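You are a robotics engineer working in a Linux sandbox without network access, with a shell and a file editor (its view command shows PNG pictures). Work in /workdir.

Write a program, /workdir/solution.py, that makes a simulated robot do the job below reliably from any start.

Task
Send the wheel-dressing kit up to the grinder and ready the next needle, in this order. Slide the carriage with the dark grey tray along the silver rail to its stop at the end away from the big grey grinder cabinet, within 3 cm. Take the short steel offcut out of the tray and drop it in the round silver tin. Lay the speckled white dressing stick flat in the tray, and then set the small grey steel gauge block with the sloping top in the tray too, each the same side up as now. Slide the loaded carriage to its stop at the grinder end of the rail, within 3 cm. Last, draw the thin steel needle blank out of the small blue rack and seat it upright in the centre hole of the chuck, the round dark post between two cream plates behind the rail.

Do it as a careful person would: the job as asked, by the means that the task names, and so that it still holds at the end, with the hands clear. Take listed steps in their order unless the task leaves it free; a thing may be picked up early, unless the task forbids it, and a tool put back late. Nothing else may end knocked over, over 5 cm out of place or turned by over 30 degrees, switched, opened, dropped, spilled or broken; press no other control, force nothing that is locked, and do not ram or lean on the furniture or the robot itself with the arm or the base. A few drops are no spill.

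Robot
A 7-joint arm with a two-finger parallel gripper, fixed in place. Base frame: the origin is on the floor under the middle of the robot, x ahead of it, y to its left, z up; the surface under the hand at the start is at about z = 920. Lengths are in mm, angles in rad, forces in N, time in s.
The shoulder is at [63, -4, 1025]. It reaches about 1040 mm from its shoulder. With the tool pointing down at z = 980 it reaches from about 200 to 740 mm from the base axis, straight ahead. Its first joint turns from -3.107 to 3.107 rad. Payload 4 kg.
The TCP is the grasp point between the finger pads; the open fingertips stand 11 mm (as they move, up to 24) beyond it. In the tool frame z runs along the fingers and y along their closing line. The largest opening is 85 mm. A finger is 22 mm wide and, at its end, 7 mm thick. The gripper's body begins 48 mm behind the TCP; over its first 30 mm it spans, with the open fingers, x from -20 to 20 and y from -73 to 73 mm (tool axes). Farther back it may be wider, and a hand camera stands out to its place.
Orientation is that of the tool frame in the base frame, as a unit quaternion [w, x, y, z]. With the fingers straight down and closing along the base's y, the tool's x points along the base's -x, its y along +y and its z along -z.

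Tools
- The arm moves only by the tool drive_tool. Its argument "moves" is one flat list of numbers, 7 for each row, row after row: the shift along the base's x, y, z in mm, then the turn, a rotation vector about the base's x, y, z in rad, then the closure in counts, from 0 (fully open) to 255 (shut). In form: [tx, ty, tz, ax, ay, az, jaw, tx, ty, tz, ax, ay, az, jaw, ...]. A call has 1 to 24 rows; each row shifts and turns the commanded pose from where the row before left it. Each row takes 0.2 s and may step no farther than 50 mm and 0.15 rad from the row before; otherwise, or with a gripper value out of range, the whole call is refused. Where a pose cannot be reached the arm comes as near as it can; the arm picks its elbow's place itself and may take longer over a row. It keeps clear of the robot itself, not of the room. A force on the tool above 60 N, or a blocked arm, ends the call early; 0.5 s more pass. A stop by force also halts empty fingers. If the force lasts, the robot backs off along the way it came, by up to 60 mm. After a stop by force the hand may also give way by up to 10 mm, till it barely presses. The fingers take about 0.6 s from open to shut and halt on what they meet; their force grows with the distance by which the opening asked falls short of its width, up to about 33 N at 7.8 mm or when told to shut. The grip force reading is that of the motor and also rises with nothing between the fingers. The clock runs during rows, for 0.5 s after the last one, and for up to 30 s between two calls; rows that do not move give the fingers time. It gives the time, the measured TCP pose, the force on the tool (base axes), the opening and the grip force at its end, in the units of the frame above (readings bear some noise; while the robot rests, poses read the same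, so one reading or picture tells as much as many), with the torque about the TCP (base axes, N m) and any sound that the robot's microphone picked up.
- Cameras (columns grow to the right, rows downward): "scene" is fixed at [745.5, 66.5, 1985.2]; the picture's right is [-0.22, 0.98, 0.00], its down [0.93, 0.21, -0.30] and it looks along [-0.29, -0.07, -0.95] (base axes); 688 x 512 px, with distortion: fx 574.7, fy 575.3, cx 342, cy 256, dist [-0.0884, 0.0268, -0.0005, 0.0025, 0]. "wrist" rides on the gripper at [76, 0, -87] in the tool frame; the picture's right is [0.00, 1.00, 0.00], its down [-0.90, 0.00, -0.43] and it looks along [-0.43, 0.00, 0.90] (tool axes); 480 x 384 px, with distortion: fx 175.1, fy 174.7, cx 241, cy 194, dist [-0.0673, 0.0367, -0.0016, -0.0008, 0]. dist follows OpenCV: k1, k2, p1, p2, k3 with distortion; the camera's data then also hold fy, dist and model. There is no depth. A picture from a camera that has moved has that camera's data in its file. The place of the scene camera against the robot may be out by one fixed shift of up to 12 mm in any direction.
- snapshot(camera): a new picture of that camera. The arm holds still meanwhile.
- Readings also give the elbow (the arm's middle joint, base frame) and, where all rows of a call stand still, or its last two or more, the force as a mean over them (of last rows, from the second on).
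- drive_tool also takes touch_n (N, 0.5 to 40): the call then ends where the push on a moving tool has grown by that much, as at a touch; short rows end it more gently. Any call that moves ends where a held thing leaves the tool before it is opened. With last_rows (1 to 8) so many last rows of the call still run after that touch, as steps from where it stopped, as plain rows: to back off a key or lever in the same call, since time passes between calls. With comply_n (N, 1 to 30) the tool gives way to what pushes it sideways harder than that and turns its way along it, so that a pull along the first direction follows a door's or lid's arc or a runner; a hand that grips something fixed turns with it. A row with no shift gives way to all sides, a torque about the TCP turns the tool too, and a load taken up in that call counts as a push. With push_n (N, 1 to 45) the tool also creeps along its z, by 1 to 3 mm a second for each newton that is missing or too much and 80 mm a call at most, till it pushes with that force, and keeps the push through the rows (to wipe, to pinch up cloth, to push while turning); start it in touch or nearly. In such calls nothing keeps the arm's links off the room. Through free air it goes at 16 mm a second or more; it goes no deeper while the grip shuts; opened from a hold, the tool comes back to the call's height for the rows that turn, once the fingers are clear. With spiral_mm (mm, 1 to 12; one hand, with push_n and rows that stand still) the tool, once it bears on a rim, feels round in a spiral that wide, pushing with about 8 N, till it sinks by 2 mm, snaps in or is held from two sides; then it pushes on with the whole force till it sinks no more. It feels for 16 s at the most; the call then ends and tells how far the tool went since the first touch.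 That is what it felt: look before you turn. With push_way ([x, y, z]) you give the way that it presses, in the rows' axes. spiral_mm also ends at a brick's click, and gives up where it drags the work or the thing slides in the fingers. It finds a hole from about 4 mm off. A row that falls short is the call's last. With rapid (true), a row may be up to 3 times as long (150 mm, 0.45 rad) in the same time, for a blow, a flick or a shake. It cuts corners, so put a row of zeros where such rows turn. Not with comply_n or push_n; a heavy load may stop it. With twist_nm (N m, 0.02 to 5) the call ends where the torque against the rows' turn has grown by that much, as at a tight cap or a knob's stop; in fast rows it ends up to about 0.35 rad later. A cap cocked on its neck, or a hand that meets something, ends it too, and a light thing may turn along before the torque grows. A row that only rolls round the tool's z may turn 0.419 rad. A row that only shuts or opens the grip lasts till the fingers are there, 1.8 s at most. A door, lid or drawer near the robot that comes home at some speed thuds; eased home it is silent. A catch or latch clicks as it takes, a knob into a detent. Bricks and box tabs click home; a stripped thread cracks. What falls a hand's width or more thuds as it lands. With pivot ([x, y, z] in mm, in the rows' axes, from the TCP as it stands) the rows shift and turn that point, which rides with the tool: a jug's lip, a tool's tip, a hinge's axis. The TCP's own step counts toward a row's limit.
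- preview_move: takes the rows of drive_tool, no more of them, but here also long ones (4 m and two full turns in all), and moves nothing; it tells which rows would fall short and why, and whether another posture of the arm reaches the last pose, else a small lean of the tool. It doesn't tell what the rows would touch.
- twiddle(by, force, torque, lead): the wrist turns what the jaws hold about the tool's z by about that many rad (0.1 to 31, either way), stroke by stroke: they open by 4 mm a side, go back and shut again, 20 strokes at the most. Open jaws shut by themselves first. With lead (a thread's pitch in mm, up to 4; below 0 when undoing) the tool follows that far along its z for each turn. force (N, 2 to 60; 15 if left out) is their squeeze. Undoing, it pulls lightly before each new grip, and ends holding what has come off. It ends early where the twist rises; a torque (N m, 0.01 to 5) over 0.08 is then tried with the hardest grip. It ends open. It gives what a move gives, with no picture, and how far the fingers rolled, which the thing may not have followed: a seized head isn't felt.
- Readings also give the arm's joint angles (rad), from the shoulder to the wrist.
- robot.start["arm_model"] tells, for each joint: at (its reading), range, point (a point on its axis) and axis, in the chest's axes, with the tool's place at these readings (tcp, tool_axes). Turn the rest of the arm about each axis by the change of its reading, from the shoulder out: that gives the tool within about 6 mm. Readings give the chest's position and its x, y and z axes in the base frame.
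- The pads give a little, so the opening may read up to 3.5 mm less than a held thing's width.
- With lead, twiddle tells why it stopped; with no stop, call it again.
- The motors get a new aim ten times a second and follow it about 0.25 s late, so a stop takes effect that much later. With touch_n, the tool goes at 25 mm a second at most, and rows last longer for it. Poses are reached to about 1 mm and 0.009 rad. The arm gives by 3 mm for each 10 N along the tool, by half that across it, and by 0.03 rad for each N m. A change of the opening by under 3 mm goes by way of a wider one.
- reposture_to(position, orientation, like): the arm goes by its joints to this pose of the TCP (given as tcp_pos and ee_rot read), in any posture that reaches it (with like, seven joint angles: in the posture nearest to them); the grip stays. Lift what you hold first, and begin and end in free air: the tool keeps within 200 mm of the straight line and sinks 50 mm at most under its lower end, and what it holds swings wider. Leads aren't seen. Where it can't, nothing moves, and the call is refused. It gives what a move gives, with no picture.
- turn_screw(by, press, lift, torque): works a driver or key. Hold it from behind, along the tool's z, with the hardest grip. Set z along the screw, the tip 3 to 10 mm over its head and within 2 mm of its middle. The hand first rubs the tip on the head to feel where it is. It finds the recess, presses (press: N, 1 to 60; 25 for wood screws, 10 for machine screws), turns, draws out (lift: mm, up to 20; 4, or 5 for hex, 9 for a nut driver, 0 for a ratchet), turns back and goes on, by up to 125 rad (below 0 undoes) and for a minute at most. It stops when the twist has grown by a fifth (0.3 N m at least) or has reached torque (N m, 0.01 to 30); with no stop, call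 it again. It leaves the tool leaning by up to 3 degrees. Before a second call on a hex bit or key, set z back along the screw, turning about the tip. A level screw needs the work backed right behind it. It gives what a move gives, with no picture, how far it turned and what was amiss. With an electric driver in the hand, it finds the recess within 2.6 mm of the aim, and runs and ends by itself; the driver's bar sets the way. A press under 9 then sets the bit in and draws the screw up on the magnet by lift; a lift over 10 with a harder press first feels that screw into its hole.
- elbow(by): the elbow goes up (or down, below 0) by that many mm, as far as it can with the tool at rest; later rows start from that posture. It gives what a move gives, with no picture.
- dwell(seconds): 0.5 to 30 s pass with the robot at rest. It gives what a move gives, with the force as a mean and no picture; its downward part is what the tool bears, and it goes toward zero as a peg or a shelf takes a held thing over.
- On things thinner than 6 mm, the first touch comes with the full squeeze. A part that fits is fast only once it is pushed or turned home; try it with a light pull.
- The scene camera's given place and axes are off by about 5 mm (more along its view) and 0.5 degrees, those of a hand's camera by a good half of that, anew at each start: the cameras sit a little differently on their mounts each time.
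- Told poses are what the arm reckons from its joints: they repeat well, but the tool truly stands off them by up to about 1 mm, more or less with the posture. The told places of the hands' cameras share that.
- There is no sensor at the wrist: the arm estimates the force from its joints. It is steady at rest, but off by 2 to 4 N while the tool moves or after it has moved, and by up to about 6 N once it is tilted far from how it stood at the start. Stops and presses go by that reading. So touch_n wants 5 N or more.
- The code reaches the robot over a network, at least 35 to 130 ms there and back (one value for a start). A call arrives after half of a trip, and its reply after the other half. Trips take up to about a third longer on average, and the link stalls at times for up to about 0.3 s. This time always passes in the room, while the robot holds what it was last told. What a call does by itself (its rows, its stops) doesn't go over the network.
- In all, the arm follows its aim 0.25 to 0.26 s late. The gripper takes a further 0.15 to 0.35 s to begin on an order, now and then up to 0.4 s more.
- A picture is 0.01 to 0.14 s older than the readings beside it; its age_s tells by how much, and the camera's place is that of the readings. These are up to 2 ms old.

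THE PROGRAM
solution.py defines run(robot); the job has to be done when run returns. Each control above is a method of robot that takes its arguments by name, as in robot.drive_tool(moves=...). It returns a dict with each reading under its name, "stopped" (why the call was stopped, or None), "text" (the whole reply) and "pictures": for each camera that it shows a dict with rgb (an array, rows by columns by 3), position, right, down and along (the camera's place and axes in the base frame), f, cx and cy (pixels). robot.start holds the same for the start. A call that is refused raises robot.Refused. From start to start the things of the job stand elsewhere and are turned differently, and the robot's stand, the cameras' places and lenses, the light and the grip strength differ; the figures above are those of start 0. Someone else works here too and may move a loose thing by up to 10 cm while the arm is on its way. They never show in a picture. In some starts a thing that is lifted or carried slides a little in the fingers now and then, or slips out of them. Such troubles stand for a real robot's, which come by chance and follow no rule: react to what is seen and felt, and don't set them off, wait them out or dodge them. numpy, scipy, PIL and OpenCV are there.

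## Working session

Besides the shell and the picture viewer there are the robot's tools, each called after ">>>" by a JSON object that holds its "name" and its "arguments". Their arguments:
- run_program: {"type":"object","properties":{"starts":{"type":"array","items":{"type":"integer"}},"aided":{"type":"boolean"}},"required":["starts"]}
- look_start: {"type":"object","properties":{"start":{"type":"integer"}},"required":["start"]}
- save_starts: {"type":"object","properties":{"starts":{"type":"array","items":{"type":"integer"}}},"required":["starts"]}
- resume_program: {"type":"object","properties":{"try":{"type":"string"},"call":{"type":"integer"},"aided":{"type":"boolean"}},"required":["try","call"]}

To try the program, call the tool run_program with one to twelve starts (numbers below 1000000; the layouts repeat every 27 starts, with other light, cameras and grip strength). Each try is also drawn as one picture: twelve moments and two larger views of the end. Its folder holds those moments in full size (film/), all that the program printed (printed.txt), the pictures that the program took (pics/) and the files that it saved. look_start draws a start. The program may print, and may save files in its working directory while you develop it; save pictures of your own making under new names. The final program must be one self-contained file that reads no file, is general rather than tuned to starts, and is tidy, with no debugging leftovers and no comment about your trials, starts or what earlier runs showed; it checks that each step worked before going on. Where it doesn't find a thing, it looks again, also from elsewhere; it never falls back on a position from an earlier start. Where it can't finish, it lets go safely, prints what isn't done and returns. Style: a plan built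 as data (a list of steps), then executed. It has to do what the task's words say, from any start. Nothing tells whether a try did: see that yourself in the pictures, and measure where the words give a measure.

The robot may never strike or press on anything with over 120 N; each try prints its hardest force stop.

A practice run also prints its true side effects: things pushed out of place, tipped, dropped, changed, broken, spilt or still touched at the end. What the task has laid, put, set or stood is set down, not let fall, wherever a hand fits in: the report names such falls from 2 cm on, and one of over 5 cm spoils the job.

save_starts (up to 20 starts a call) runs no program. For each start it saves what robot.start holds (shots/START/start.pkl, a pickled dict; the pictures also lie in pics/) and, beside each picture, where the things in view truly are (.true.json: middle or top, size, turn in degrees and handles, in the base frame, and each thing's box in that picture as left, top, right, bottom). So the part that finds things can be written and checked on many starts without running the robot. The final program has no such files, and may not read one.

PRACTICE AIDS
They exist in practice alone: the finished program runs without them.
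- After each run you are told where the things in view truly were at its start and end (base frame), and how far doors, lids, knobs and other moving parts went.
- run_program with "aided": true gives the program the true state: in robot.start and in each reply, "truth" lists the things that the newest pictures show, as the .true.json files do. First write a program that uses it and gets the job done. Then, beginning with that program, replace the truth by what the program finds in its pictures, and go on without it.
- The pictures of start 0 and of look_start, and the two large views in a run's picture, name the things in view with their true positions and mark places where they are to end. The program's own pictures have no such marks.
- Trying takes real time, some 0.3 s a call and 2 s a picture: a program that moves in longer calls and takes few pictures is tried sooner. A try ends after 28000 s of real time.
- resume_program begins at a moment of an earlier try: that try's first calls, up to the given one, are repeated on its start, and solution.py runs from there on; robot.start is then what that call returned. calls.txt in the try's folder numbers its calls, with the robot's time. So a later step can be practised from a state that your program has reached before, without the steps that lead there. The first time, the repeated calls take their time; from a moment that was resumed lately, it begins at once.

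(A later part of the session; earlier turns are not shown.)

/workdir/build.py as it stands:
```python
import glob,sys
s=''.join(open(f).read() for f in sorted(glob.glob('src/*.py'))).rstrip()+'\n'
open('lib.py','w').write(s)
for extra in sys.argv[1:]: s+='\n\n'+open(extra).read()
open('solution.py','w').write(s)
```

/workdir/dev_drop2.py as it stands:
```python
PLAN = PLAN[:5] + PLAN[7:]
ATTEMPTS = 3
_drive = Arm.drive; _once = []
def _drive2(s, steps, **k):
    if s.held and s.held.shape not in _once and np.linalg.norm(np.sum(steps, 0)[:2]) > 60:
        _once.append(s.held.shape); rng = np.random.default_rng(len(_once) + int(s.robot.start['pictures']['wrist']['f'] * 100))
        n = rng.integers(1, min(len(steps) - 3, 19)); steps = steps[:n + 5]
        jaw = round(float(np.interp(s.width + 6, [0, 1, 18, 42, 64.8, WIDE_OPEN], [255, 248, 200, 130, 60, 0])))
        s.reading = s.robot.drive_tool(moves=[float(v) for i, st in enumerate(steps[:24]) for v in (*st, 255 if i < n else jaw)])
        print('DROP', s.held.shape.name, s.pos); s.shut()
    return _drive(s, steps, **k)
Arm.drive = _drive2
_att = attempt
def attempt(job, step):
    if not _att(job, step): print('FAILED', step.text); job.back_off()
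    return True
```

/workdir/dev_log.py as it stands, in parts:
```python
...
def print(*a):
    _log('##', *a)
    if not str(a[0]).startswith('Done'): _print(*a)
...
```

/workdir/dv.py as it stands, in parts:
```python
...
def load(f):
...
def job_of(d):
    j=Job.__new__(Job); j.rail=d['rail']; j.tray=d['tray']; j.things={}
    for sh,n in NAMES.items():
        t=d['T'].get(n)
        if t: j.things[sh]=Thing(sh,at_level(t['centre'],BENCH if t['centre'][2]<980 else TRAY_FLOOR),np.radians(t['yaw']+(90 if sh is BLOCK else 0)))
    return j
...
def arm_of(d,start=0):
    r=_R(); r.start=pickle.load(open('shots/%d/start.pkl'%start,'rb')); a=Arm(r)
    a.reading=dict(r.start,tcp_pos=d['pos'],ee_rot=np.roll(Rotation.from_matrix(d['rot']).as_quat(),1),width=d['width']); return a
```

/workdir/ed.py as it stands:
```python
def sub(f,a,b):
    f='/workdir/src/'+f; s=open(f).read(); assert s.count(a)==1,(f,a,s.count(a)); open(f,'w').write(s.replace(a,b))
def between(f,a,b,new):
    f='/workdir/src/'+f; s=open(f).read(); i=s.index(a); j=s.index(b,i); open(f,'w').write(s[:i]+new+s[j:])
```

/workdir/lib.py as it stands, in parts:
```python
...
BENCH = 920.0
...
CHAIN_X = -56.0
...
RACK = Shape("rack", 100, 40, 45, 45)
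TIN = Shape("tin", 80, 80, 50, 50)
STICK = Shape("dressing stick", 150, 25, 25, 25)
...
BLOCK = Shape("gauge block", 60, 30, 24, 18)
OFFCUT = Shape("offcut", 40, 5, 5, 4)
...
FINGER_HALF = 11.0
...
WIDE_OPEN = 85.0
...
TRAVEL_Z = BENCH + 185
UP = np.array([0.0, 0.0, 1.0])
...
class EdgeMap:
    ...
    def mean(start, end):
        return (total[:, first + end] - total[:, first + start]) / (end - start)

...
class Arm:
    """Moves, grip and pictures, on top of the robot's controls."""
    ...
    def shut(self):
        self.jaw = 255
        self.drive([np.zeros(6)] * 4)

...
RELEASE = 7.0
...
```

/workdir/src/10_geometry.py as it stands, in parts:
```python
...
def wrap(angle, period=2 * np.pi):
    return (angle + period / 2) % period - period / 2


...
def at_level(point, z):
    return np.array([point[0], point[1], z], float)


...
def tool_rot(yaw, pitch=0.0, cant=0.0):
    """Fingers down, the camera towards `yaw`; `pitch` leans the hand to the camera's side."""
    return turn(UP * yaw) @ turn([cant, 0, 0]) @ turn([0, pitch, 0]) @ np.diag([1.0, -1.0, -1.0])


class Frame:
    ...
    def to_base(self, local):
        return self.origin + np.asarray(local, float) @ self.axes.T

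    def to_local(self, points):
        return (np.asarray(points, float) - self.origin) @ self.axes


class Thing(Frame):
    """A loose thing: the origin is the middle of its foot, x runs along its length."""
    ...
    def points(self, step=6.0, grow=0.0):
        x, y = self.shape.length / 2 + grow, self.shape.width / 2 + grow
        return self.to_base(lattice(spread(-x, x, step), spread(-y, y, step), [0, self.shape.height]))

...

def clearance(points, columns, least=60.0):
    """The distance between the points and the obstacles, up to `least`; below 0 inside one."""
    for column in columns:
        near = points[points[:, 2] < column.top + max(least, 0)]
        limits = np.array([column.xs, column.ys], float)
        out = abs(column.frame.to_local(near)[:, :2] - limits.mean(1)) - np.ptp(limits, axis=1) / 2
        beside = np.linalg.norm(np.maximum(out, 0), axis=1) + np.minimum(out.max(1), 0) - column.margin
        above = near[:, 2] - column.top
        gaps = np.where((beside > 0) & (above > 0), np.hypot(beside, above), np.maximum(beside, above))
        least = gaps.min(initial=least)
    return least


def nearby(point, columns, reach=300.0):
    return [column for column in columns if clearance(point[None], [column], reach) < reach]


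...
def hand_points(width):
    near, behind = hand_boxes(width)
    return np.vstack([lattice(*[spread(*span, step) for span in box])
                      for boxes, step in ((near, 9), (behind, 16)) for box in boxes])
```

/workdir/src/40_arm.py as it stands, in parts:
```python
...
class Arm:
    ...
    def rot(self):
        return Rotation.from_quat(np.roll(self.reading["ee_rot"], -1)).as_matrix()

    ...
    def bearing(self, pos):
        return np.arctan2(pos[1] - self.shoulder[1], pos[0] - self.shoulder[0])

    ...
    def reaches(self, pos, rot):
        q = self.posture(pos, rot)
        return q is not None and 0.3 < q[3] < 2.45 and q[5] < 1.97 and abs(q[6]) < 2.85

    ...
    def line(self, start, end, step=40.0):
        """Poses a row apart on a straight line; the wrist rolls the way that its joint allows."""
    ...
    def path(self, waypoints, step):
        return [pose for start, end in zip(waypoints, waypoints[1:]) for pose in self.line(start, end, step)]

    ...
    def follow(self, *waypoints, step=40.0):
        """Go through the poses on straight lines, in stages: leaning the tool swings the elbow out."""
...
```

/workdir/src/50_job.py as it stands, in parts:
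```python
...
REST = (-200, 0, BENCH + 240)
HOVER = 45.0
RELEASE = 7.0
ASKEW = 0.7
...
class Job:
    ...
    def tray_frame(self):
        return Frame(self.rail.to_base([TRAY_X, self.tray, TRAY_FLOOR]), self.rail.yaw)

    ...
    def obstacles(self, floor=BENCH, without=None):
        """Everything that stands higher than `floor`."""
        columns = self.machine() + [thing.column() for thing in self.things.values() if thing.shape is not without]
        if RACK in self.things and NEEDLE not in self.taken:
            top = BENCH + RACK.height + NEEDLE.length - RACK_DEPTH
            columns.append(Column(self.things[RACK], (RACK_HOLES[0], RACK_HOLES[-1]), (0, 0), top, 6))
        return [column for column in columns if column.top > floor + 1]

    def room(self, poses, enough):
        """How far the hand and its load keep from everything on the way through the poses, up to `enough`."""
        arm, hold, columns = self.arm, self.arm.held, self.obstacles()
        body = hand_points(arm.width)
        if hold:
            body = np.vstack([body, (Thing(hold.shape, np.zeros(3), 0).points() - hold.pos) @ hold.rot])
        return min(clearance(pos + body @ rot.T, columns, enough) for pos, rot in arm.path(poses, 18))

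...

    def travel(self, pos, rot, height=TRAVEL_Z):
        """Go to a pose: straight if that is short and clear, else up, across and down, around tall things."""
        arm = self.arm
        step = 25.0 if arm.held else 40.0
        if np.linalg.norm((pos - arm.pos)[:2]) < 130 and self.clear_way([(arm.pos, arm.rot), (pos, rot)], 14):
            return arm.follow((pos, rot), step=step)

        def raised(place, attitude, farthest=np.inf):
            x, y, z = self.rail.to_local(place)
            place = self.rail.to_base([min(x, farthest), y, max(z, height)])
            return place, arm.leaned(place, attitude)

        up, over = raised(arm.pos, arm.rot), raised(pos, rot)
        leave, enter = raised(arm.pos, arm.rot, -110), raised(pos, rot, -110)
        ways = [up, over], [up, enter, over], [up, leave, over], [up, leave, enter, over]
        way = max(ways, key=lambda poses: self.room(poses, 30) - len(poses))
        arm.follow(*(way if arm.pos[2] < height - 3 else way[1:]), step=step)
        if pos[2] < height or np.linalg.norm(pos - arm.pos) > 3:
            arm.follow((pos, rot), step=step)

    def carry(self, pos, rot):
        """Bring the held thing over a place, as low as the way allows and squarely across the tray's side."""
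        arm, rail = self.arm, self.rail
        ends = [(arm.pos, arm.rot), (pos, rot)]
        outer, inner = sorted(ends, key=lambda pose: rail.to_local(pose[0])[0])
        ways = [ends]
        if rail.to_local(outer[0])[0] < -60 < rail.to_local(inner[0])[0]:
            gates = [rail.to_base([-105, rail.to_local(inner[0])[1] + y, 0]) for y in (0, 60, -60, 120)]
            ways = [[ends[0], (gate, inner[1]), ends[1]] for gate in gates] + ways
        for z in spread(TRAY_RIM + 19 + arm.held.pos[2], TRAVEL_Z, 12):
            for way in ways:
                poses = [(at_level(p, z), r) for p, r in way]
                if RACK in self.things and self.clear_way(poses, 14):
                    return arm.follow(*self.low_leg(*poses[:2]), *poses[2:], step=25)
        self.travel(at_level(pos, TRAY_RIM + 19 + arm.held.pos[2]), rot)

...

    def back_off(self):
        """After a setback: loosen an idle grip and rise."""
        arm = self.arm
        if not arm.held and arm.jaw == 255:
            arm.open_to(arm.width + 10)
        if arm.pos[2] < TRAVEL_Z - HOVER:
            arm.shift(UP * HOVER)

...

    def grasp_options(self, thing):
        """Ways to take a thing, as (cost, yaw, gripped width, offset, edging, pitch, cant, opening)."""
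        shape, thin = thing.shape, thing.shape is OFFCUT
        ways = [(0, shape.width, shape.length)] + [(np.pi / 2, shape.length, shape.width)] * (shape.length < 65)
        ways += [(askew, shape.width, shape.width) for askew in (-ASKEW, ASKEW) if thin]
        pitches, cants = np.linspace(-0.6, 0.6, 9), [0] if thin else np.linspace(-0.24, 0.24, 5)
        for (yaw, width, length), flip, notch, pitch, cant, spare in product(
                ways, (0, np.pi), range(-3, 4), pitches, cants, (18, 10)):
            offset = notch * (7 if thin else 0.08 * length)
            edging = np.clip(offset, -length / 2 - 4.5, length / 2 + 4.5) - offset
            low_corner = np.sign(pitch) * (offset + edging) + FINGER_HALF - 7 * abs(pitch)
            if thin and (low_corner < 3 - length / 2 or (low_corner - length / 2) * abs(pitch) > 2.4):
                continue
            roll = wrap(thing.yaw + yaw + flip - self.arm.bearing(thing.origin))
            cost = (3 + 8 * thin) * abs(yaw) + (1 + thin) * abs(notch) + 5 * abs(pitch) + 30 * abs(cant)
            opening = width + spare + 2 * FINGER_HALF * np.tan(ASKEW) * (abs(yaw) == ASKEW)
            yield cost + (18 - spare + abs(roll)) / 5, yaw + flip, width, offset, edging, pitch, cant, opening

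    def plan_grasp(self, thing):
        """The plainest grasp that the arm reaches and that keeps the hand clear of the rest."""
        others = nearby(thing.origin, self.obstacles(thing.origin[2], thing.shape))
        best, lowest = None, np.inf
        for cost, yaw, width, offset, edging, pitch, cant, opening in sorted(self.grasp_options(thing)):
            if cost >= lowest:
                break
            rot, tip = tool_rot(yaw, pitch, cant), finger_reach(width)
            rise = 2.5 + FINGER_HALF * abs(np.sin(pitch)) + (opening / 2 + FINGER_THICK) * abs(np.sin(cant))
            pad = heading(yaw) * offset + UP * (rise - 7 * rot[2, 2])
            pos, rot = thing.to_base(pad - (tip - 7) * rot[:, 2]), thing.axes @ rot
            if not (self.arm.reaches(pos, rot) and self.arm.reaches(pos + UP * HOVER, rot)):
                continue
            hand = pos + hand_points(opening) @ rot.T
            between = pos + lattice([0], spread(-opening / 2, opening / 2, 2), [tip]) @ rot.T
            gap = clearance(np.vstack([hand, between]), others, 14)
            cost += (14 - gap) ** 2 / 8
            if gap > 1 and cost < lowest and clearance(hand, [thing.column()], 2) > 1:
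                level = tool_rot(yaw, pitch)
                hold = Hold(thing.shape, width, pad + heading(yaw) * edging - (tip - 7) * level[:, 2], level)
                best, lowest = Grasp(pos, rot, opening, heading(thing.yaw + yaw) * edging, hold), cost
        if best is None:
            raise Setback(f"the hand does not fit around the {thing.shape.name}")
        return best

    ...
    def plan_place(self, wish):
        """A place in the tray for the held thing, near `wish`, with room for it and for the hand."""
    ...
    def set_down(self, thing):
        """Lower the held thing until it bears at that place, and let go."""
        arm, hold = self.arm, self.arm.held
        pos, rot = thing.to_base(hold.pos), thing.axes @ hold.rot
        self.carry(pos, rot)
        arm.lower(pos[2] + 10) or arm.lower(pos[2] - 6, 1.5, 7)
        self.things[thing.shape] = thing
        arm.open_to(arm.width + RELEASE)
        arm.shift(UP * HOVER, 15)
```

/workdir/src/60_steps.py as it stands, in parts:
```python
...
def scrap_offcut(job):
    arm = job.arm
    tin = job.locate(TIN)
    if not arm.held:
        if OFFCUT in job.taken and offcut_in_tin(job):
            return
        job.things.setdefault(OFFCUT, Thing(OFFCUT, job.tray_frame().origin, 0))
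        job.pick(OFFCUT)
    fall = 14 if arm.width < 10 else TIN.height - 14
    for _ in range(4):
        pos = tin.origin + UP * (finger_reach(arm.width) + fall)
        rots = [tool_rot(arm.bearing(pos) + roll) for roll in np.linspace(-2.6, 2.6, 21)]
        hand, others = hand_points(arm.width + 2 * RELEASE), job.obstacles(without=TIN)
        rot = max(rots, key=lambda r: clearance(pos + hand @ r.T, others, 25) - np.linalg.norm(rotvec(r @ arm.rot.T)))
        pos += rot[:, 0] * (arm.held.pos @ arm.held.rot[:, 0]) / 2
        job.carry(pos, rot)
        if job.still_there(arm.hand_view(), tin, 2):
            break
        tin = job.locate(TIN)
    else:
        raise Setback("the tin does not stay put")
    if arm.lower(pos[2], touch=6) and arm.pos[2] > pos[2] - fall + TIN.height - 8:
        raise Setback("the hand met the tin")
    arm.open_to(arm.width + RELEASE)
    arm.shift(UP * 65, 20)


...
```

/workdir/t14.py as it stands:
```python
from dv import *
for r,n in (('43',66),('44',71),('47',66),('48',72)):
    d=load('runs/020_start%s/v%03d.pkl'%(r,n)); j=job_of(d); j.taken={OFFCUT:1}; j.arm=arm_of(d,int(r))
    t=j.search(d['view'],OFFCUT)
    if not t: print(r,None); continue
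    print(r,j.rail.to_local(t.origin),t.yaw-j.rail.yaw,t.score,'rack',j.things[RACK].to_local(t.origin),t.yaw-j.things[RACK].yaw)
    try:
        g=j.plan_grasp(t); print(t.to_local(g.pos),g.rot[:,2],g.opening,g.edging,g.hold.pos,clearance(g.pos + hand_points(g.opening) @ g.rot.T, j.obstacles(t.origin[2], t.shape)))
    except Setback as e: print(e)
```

```bash
cd /workdir && cat > e1.py <<'E'
from ed import *
between('50_job.py','    def grasp_options','    def plan_grasp(','''    def grasp_options(self, thing):
        """Ways to take a thing, as (cost, yaw, gripped width, offset, edging, pitch, cant, opening)."""
        shape, thin = thing.shape, thing.shape is OFFCUT
        ways = [(0, 0, shape.width, shape.length)]
        if thin:
            ways += [(14, askew, shape.width, shape.width) for askew in (-ASKEW, ASKEW)]
        if shape.length < 65:
            ways += [(17 if thin else 5, np.pi / 2, shape.length, shape.width)]
        pitches, cants = np.arange(-4, 5) * 0.15, [0] if thin else np.linspace(-0.24, 0.24, 5)
        for (cost, yaw, width, length), flip, notch, pitch, cant, spare in product(
                ways, (0, np.pi), range(-3, 4), pitches, cants, (18, 10)):
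            offset = notch * (7 if thin else 0.08 * length)
            edging = np.clip(offset, -length / 2 - 4.5, length / 2 + 4.5) - offset
            low_corner = np.sign(pitch) * (offset + edging) + FINGER_HALF - 7 * abs(pitch)
            if thin and pitch and abs(low_corner - 1) > max(length / 2 - 6, 2.5):
                continue
            roll = wrap(thing.yaw + yaw + flip - self.arm.bearing(thing.origin))
            cost += (1 + thin) * abs(notch) + 5 * abs(pitch) + 30 * abs(cant) + (18 - spare + abs(roll)) / 5
            opening = width + spare + 2 * FINGER_HALF * np.tan(ASKEW) * (abs(yaw) == ASKEW)
            yield cost, yaw + flip, width, offset, edging, pitch, cant, opening

''')
between('50_job.py','    def room(self','    def travel(','''    def body(self):
        """Points of the hand and its load, in the tool's frame."""
        hold, hand = self.arm.held, hand_points(self.arm.width)
        if hold is None:
            return hand
        return np.vstack([hand, (Thing(hold.shape, np.zeros(3), 0).points() - hold.pos) @ hold.rot])

    def room(self, poses, enough):
        """How far the hand and its load keep from everything on the way through the poses, up to `enough`."""
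        body, columns = self.body(), self.obstacles()
        return min(clearance(pos + body @ rot.T, columns, enough) for pos, rot in self.arm.path(poses, 18))

    def clear_way(self, poses, margin):
        return all(self.arm.reaches(*pose) for pose in self.arm.path(poses, 18)) and self.room(poses, margin) >= margin

''')
between('50_job.py','    def carry(self','    def back_off(','''    def skim(self, waypoints):
        """The way over these poses that keeps the load just clear of whatever it passes."""
        body, columns = self.body(), self.obstacles()
        poses = self.arm.path([(at_level(pos, 0), rot) for pos, rot in waypoints], 22)
        heights = [lift_needed(pos + body @ rot.T, columns, 18) for pos, rot in poses]
        heights[-1] = max(heights[-1], waypoints[-1][0][2])
        heights = ndimage.grey_closing(ndimage.maximum_filter1d(heights, 3), 5)
        return [(at_level(pos, z), rot) for (pos, rot), z in zip(poses, heights)]

    def carry(self, pos, rot):
        """Bring the held thing to a pose or over it, as low as the way allows and squarely across the tray's side."""
        arm, rail = self.arm, self.rail
        ends = rail.to_local([arm.pos, pos])
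        outer, inner = np.argsort(ends[:, 0])
        routes = [[]]
        if ends[outer, 0] < CHAIN_X < ends[inner, 0]:
            routes = [[ends[inner, 1] + y] for y in (0, 60, -60, 120)] + [ends[:, 1]]
        ways = [self.skim([(arm.pos, arm.rot), *[(rail.to_base([LANE_X, y, 0]), rot) for y in route], (pos, rot)])
                for route in routes]
        ways = [way for way in ways if all(p[2] < TRAVEL_Z and arm.reaches(p, r) for p, r in way)]
        if RACK not in self.things or not ways:
            return self.travel(pos, rot)
        arm.follow(*min(ways, key=lambda way: sum((p[2] - BENCH) ** 2 for p, _ in way)), step=25)

''')
sub('50_job.py','HOVER = 45.0\n','LANE_X = -98.0\nHOVER = 45.0\n')
sub('50_job.py','        self.carry(pos, rot)\n','        self.carry(pos + UP * 25, rot)\n')
sub('60_steps.py','        job.carry(pos, rot)\n','        job.carry(pos + UP * (TIN.height + 35 - fall), rot)\n')
between('10_geometry.py','def clearance(','def nearby(','''def distance_beside(column, points):
    limits = np.array([column.xs, column.ys], float)
    out = abs(column.frame.to_local(points)[:, :2] - limits.mean(1)) - np.ptp(limits, axis=1) / 2
    return np.linalg.norm(np.maximum(out, 0), axis=1) + np.minimum(out.max(1), 0) - column.margin


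def clearance(points, columns, least=60.0):
    """The distance between the points and the obstacles, up to `least`; below 0 inside one."""
    for column in columns:
        near = points[points[:, 2] < column.top + max(least, 0)]
        beside, above = distance_beside(column, near), near[:, 2] - column.top
        gaps = np.where((beside > 0) & (above > 0), np.hypot(beside, above), np.maximum(beside, above))
        least = gaps.min(initial=least)
    return least


def lift_needed(points, columns, margin):
    """How far the points must rise to keep `margin` from the bench and the obstacles."""
    lift = BENCH - points[:, 2].min()
    for column in columns:
        lift = (column.top - points[distance_beside(column, points) < 0.8 * margin, 2]).max(initial=lift)
    return lift + margin


''')
sub('40_arm.py','''        return [pose for start, end in zip(waypoints, waypoints[1:]) for pose in self.line(start, end, step)]''',
'''        legs = [self.line(start, end, step)[1:] for start, end in zip(waypoints, waypoints[1:])]
        return [waypoints[0], *chain(*legs)]''')
E
python3 e1.py && python3 build.py dev_log.py dev_drop2.py && python3 t14.py; cat > t15.py <<'E'
from dv import *
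import glob,time
for r in ('43','44','50','52'):
    d=load(sorted(glob.glob('runs/021_start%s/v*.pkl'%r))[8]); j=job_of(d); j.taken={}; a=j.arm=arm_of(d,int(r)); j.tray=83
    def fol(*w,step): print([tuple(j.rail.to_local(p).round().astype(int).tolist()) for p,_ in w])
    a.follow=fol
    for sh in (OFFCUT,STICK,BLOCK):
        t=j.things.get(sh) or Thing(OFFCUT,j.tray_frame().to_base([0,-20,0]),np.pi/2)
        g=j.plan_grasp(t); j.things.pop(sh,None); a.held=g.hold
        a.reading=dict(a.reading,tcp_pos=g.pos+UP*20,ee_rot=np.roll(Rotation.from_matrix(g.rot).as_quat(),1),width=g.hold.width)
        t0=time.time()
        if sh is OFFCUT: j.carry(j.things[TIN].origin+UP*109,tool_rot(j.rail.yaw))
        else:
            th=j.plan_place((-21,24) if sh is STICK else (18,-66)); t0=time.time(); j.carry(th.to_base(g.hold.pos)+UP*25,th.axes@g.hold.rot); j.things[sh]=th
        print(r,sh.name,round(time.time()-t0,1))
E
python3 t15.py
```

```text
43 [-127.38 -119.33  920.  ] -1.4832963267948966 0.7338586 rack [ 57.1  -15.93   0.  ] -1.5042963267948966
the hand does not fit around the offcut
44 [-101.13   -7.86  920.  ] -1.6057963267948965 0.739282 rack [45.07 59.04  0.  ] -1.6057963267948965
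[-1.89 -1.6  28.34] [ 0.35 -0.44 -0.83] 33.53034437018775 [ 0. -0.  0.] [-1.89 -1.6  28.34] 3.2056764080777995
47 [-80.16 -29.37 920.  ] -1.5357963267948966 0.46541154 rack [51.04 38.03  0.  ] -1.5357963267948966
the hand does not fit around the offcut
48 [-52.5    2.63 984.  ] -1.5707963267948966 0.5299421 rack [132.7   99.83  64.  ] -1.5707963267948966
[  0.   -16.5   26.98] [-0.3   0.   -0.96] 58.0 [14.   -0.01  0.  ] [ 0.   -2.5  26.98] 4.209826938418566
[(-4, 68, 1033), (-12, 68, 1033), (-20, 68, 1033), (-28, 68, 1043), (-35, 68, 1043), (-43, 68, 1044), (-51, 68, 1044), (-59, 68, 1044), (-67, 68, 1044), (-75, 68, 1043), (-82, 68, 1040), (-90, 68, 1037), (-98, 68, 1036), (-98, 47, 973), (-98, 26, 973), (-98, 4, 973), (-98, -17, 973), (-98, -38, 973), (-98, -59, 973), (-98, -80, 973), (-98, -102, 973), (-98, -123, 973), (-98, -144, 973), (-98, -165, 973), (-98, -186, 973), (-98, -208, 973), (-98, -229, 973), (-98, -250, 973), (-98, -271, 973), (-98, -292, 973), (-98, -314, 973), (-119, -314, 973), (-140, -314, 973), (-161, -314, 1023), (-181, -314, 1023), (-202, -314, 1023), (-223, -314, 1029), (-244, -314, 1029)]
43 offcut 1.0
[(-212, 86, 964), (-203, 88, 964), (-193, 90, 964), (-184, 92, 964), (-174, 93, 964), (-165, 95, 964), (-155, 97, 964), (-146, 98, 964), (-136, 100, 973), (-127, 102, 993), (-117, 104, 993), (-108, 105, 1013), (-98, 107, 1037), (-80, 107, 1037), (-61, 107, 1037), (-43, 107, 1037), (-25, 107, 1037)]
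43 dressing stick 0.4
[(-274, 257, 964), (-262, 239, 964), (-249, 221, 964), (-237, 203, 964), (-224, 185, 964), (-211, 167, 964), (-199, 149, 964), (-186, 131, 964), (-174, 113, 964), (-161, 95, 964), (-148, 77, 964), (-136, 59, 964), (-123, 41, 964), (-111, 23, 1037), (-98, 5, 1037), (-77, 5, 1053), (-57, 5, 1053), (-36, 5, 1053), (-16, 5, 1053), (5, 5, 1053)]
43 gauge block 0.6
[(-4, 68, 1033), (-12, 63, 1033), (-20, 58, 1033), (-28, 53, 1042), (-35, 48, 1043), (-43, 43, 1044), (-51, 38, 1044), (-59, 33, 1044), (-67, 28, 1044), (-75, 23, 1044), (-82, 18, 1044), (-90, 13, 1044), (-98, 8, 1044), (-99, -13, 1066), (-99, -33, 1099), (-100, -54, 1099), (-101, -74, 1099), (-101, -95, 1099), (-102, -115, 1088), (-103, -136, 1046), (-103, -157, 1026), (-104, -177, 1023), (-105, -198, 1023), (-105, -218, 1023), (-106, -239, 1023), (-107, -259, 1023), (-107, -280, 1029), (-108, -301, 1029)]
44 offcut 0.7
[(-141, 280, 964), (-136, 261, 964), (-131, 242, 964), (-126, 223, 973), (-122, 203, 993), (-117, 184, 993), (-112, 165, 993), (-107, 146, 993), (-103, 126, 1013), (-98, 107, 1037), (-80, 107, 1037), (-61, 107, 1037), (-43, 107, 1037), (-25, 107, 1037)]
44 dressing stick 0.4
[(-127, 404, 967), (-125, 383, 967), (-124, 362, 967), (-122, 340, 967), (-121, 319, 968), (-119, 298, 968), (-118, 276, 968), (-116, 255, 974), (-115, 234, 989), (-113, 212, 990), (-112, 191, 1041), (-110, 170, 1041), (-109, 148, 1041), (-107, 127, 1041), (-106, 106, 1041), (-104, 84, 1056), (-103, 63, 1056), (-101, 42, 1056), (-100, 20, 1056), (-98, -1, 1055), (-76, -1, 1053), (-54, -1, 1053), (-32, -1, 1053)]
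44 gauge block 0.6
[(-4, 66, 1031), (-12, 66, 1031), (-20, 66, 1031), (-27, 66, 1040), (-35, 66, 1041), (-43, 66, 1041), (-51, 66, 1041), (-59, 66, 1041), (-67, 66, 1041), (-74, 66, 1040), (-82, 66, 1038), (-90, 66, 1038), (-98, 66, 1037), (-98, 44, 970), (-98, 22, 970), (-98, 0, 970), (-98, -22, 970), (-98, -44, 970), (-98, -66, 990), (-98, -87, 1019), (-98, -109, 1019), (-98, -131, 1029), (-98, -153, 1029)]
50 offcut 0.6
[(-232, 131, 964), (-213, 128, 964), (-194, 124, 964), (-175, 121, 964), (-155, 117, 964), (-136, 114, 993), (-117, 110, 1013), (-98, 107, 1037), (-80, 107, 1037), (-62, 107, 1037), (-43, 107, 1037), (-25, 107, 1037)]
50 dressing stick 0.4
[(-244, 259, 964), (-234, 241, 964), (-223, 223, 964), (-213, 205, 964), (-202, 187, 964), (-192, 168, 964), (-181, 150, 964), (-171, 132, 964), (-161, 114, 964), (-150, 96, 964), (-140, 78, 964), (-129, 59, 1007), (-119, 41, 1007), (-108, 23, 1037), (-98, 5, 1037), (-77, 5, 1053), (-57, 5, 1053), (-36, 5, 1053), (-16, 5, 1053), (5, 5, 1053)]
50 gauge block 0.6
[(-4, 66, 1031), (-12, 61, 1031), (-20, 56, 1031), (-28, 51, 1040), (-35, 46, 1040), (-43, 41, 1041), (-51, 36, 1041), (-59, 31, 1041), (-67, 26, 1041), (-75, 21, 1040), (-82, 16, 1038), (-90, 11, 1038), (-98, 6, 1037), (-98, -15, 1004), (-99, -36, 1004), (-99, -57, 1004), (-100, -78, 969), (-100, -98, 969), (-100, -119, 969), (-101, -140, 969), (-101, -161, 969), (-102, -182, 969), (-102, -202, 969), (-102, -223, 969), (-103, -244, 970), (-103, -265, 1012), (-103, -285, 1019), (-104, -306, 1019), (-104, -327, 1029), (-105, -348, 1029)]
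52 offcut 1.0
[(-148, 115, 1037), (-143, 114, 1037), (-138, 113, 1037), (-133, 113, 1037), (-128, 112, 1037), (-123, 111, 1037), (-118, 110, 1037), (-113, 109, 1037), (-108, 109, 1037), (-103, 108, 1037), (-98, 107, 1037), (-80, 107, 1037), (-62, 107, 1037), (-43, 107, 1037), (-25, 107, 1037)]
52 dressing stick 0.6
[(-259, 66, 969), (-243, 72, 969), (-227, 78, 969), (-211, 84, 969), (-195, 90, 964), (-179, 95, 964), (-163, 101, 964), (-146, 107, 964), (-130, 113, 964), (-114, 119, 1037), (-98, 125, 1037), (-85, 110, 1053), (-72, 95, 1053), (-59, 80, 1053), (-46, 65, 1053), (-34, 50, 1053), (-21, 35, 1053), (-8, 20, 1053), (5, 5, 1053)]
52 gauge block 0.6
```

```bash
cd /workdir && cat > e1.py <<'E'
from ed import *
between('60_steps.py','        rots = [tool_rot(arm.bearing(pos) + roll) for roll in np.linspace(-2.6','        pos += rot[:, 0]','''        hand, others = hand_points(arm.width + 2 * RELEASE), job.obstacles(without=TIN)
        rot = tool_rot(job.rail.yaw + max(np.linspace(-1.8, 1.8, 13), key=lambda roll: clearance(
            pos + hand @ tool_rot(job.rail.yaw + roll).T, others, 20) - abs(roll)))
''')
E
python3 e1.py; cat > dev_drop2.py <<'E'
PLAN = PLAN[:LAST] + PLAN[7:]
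ATTEMPTS = 4
_drive = Arm.drive; _once = []
def _drive2(s, steps, **k):
    if s.held and s.held.shape not in _once and np.linalg.norm(np.sum(steps, 0)[:2]) > 60:
        _once.append(s.held.shape); rng = np.random.default_rng(len(_once) + int(s.robot.start['pictures']['wrist']['f'] * 100))
        n = rng.integers(1, len(steps) - 5); steps = steps[:n + 5]
        if n > 19: _drive(s, steps[:n - 15]); steps = steps[n - 15:]; n = 15
        jaw = round(float(np.interp(s.width + 6, [0, 1, 18, 42, 64.8, WIDE_OPEN], [255, 248, 200, 130, 60, 0])))
        s.reading = s.robot.drive_tool(moves=[float(v) for i, st in enumerate(steps[:24]) for v in (*st, 255 if i < n else jaw)])
        print('DROP', s.held.shape.name, s.pos); s.shut()
    return _drive(s, steps, **k)
Arm.drive = _drive2
_att = attempt
def attempt(job, step):
    if not _att(job, step): print('FAILED', step.text); job.back_off()
    return True
E
echo "LAST = 3" > dev_l3.py; echo "LAST = 5" > dev_l5.py; python3 build.py dev_log.py dev_l3.py dev_drop2.py
```

```text
(no output)
```

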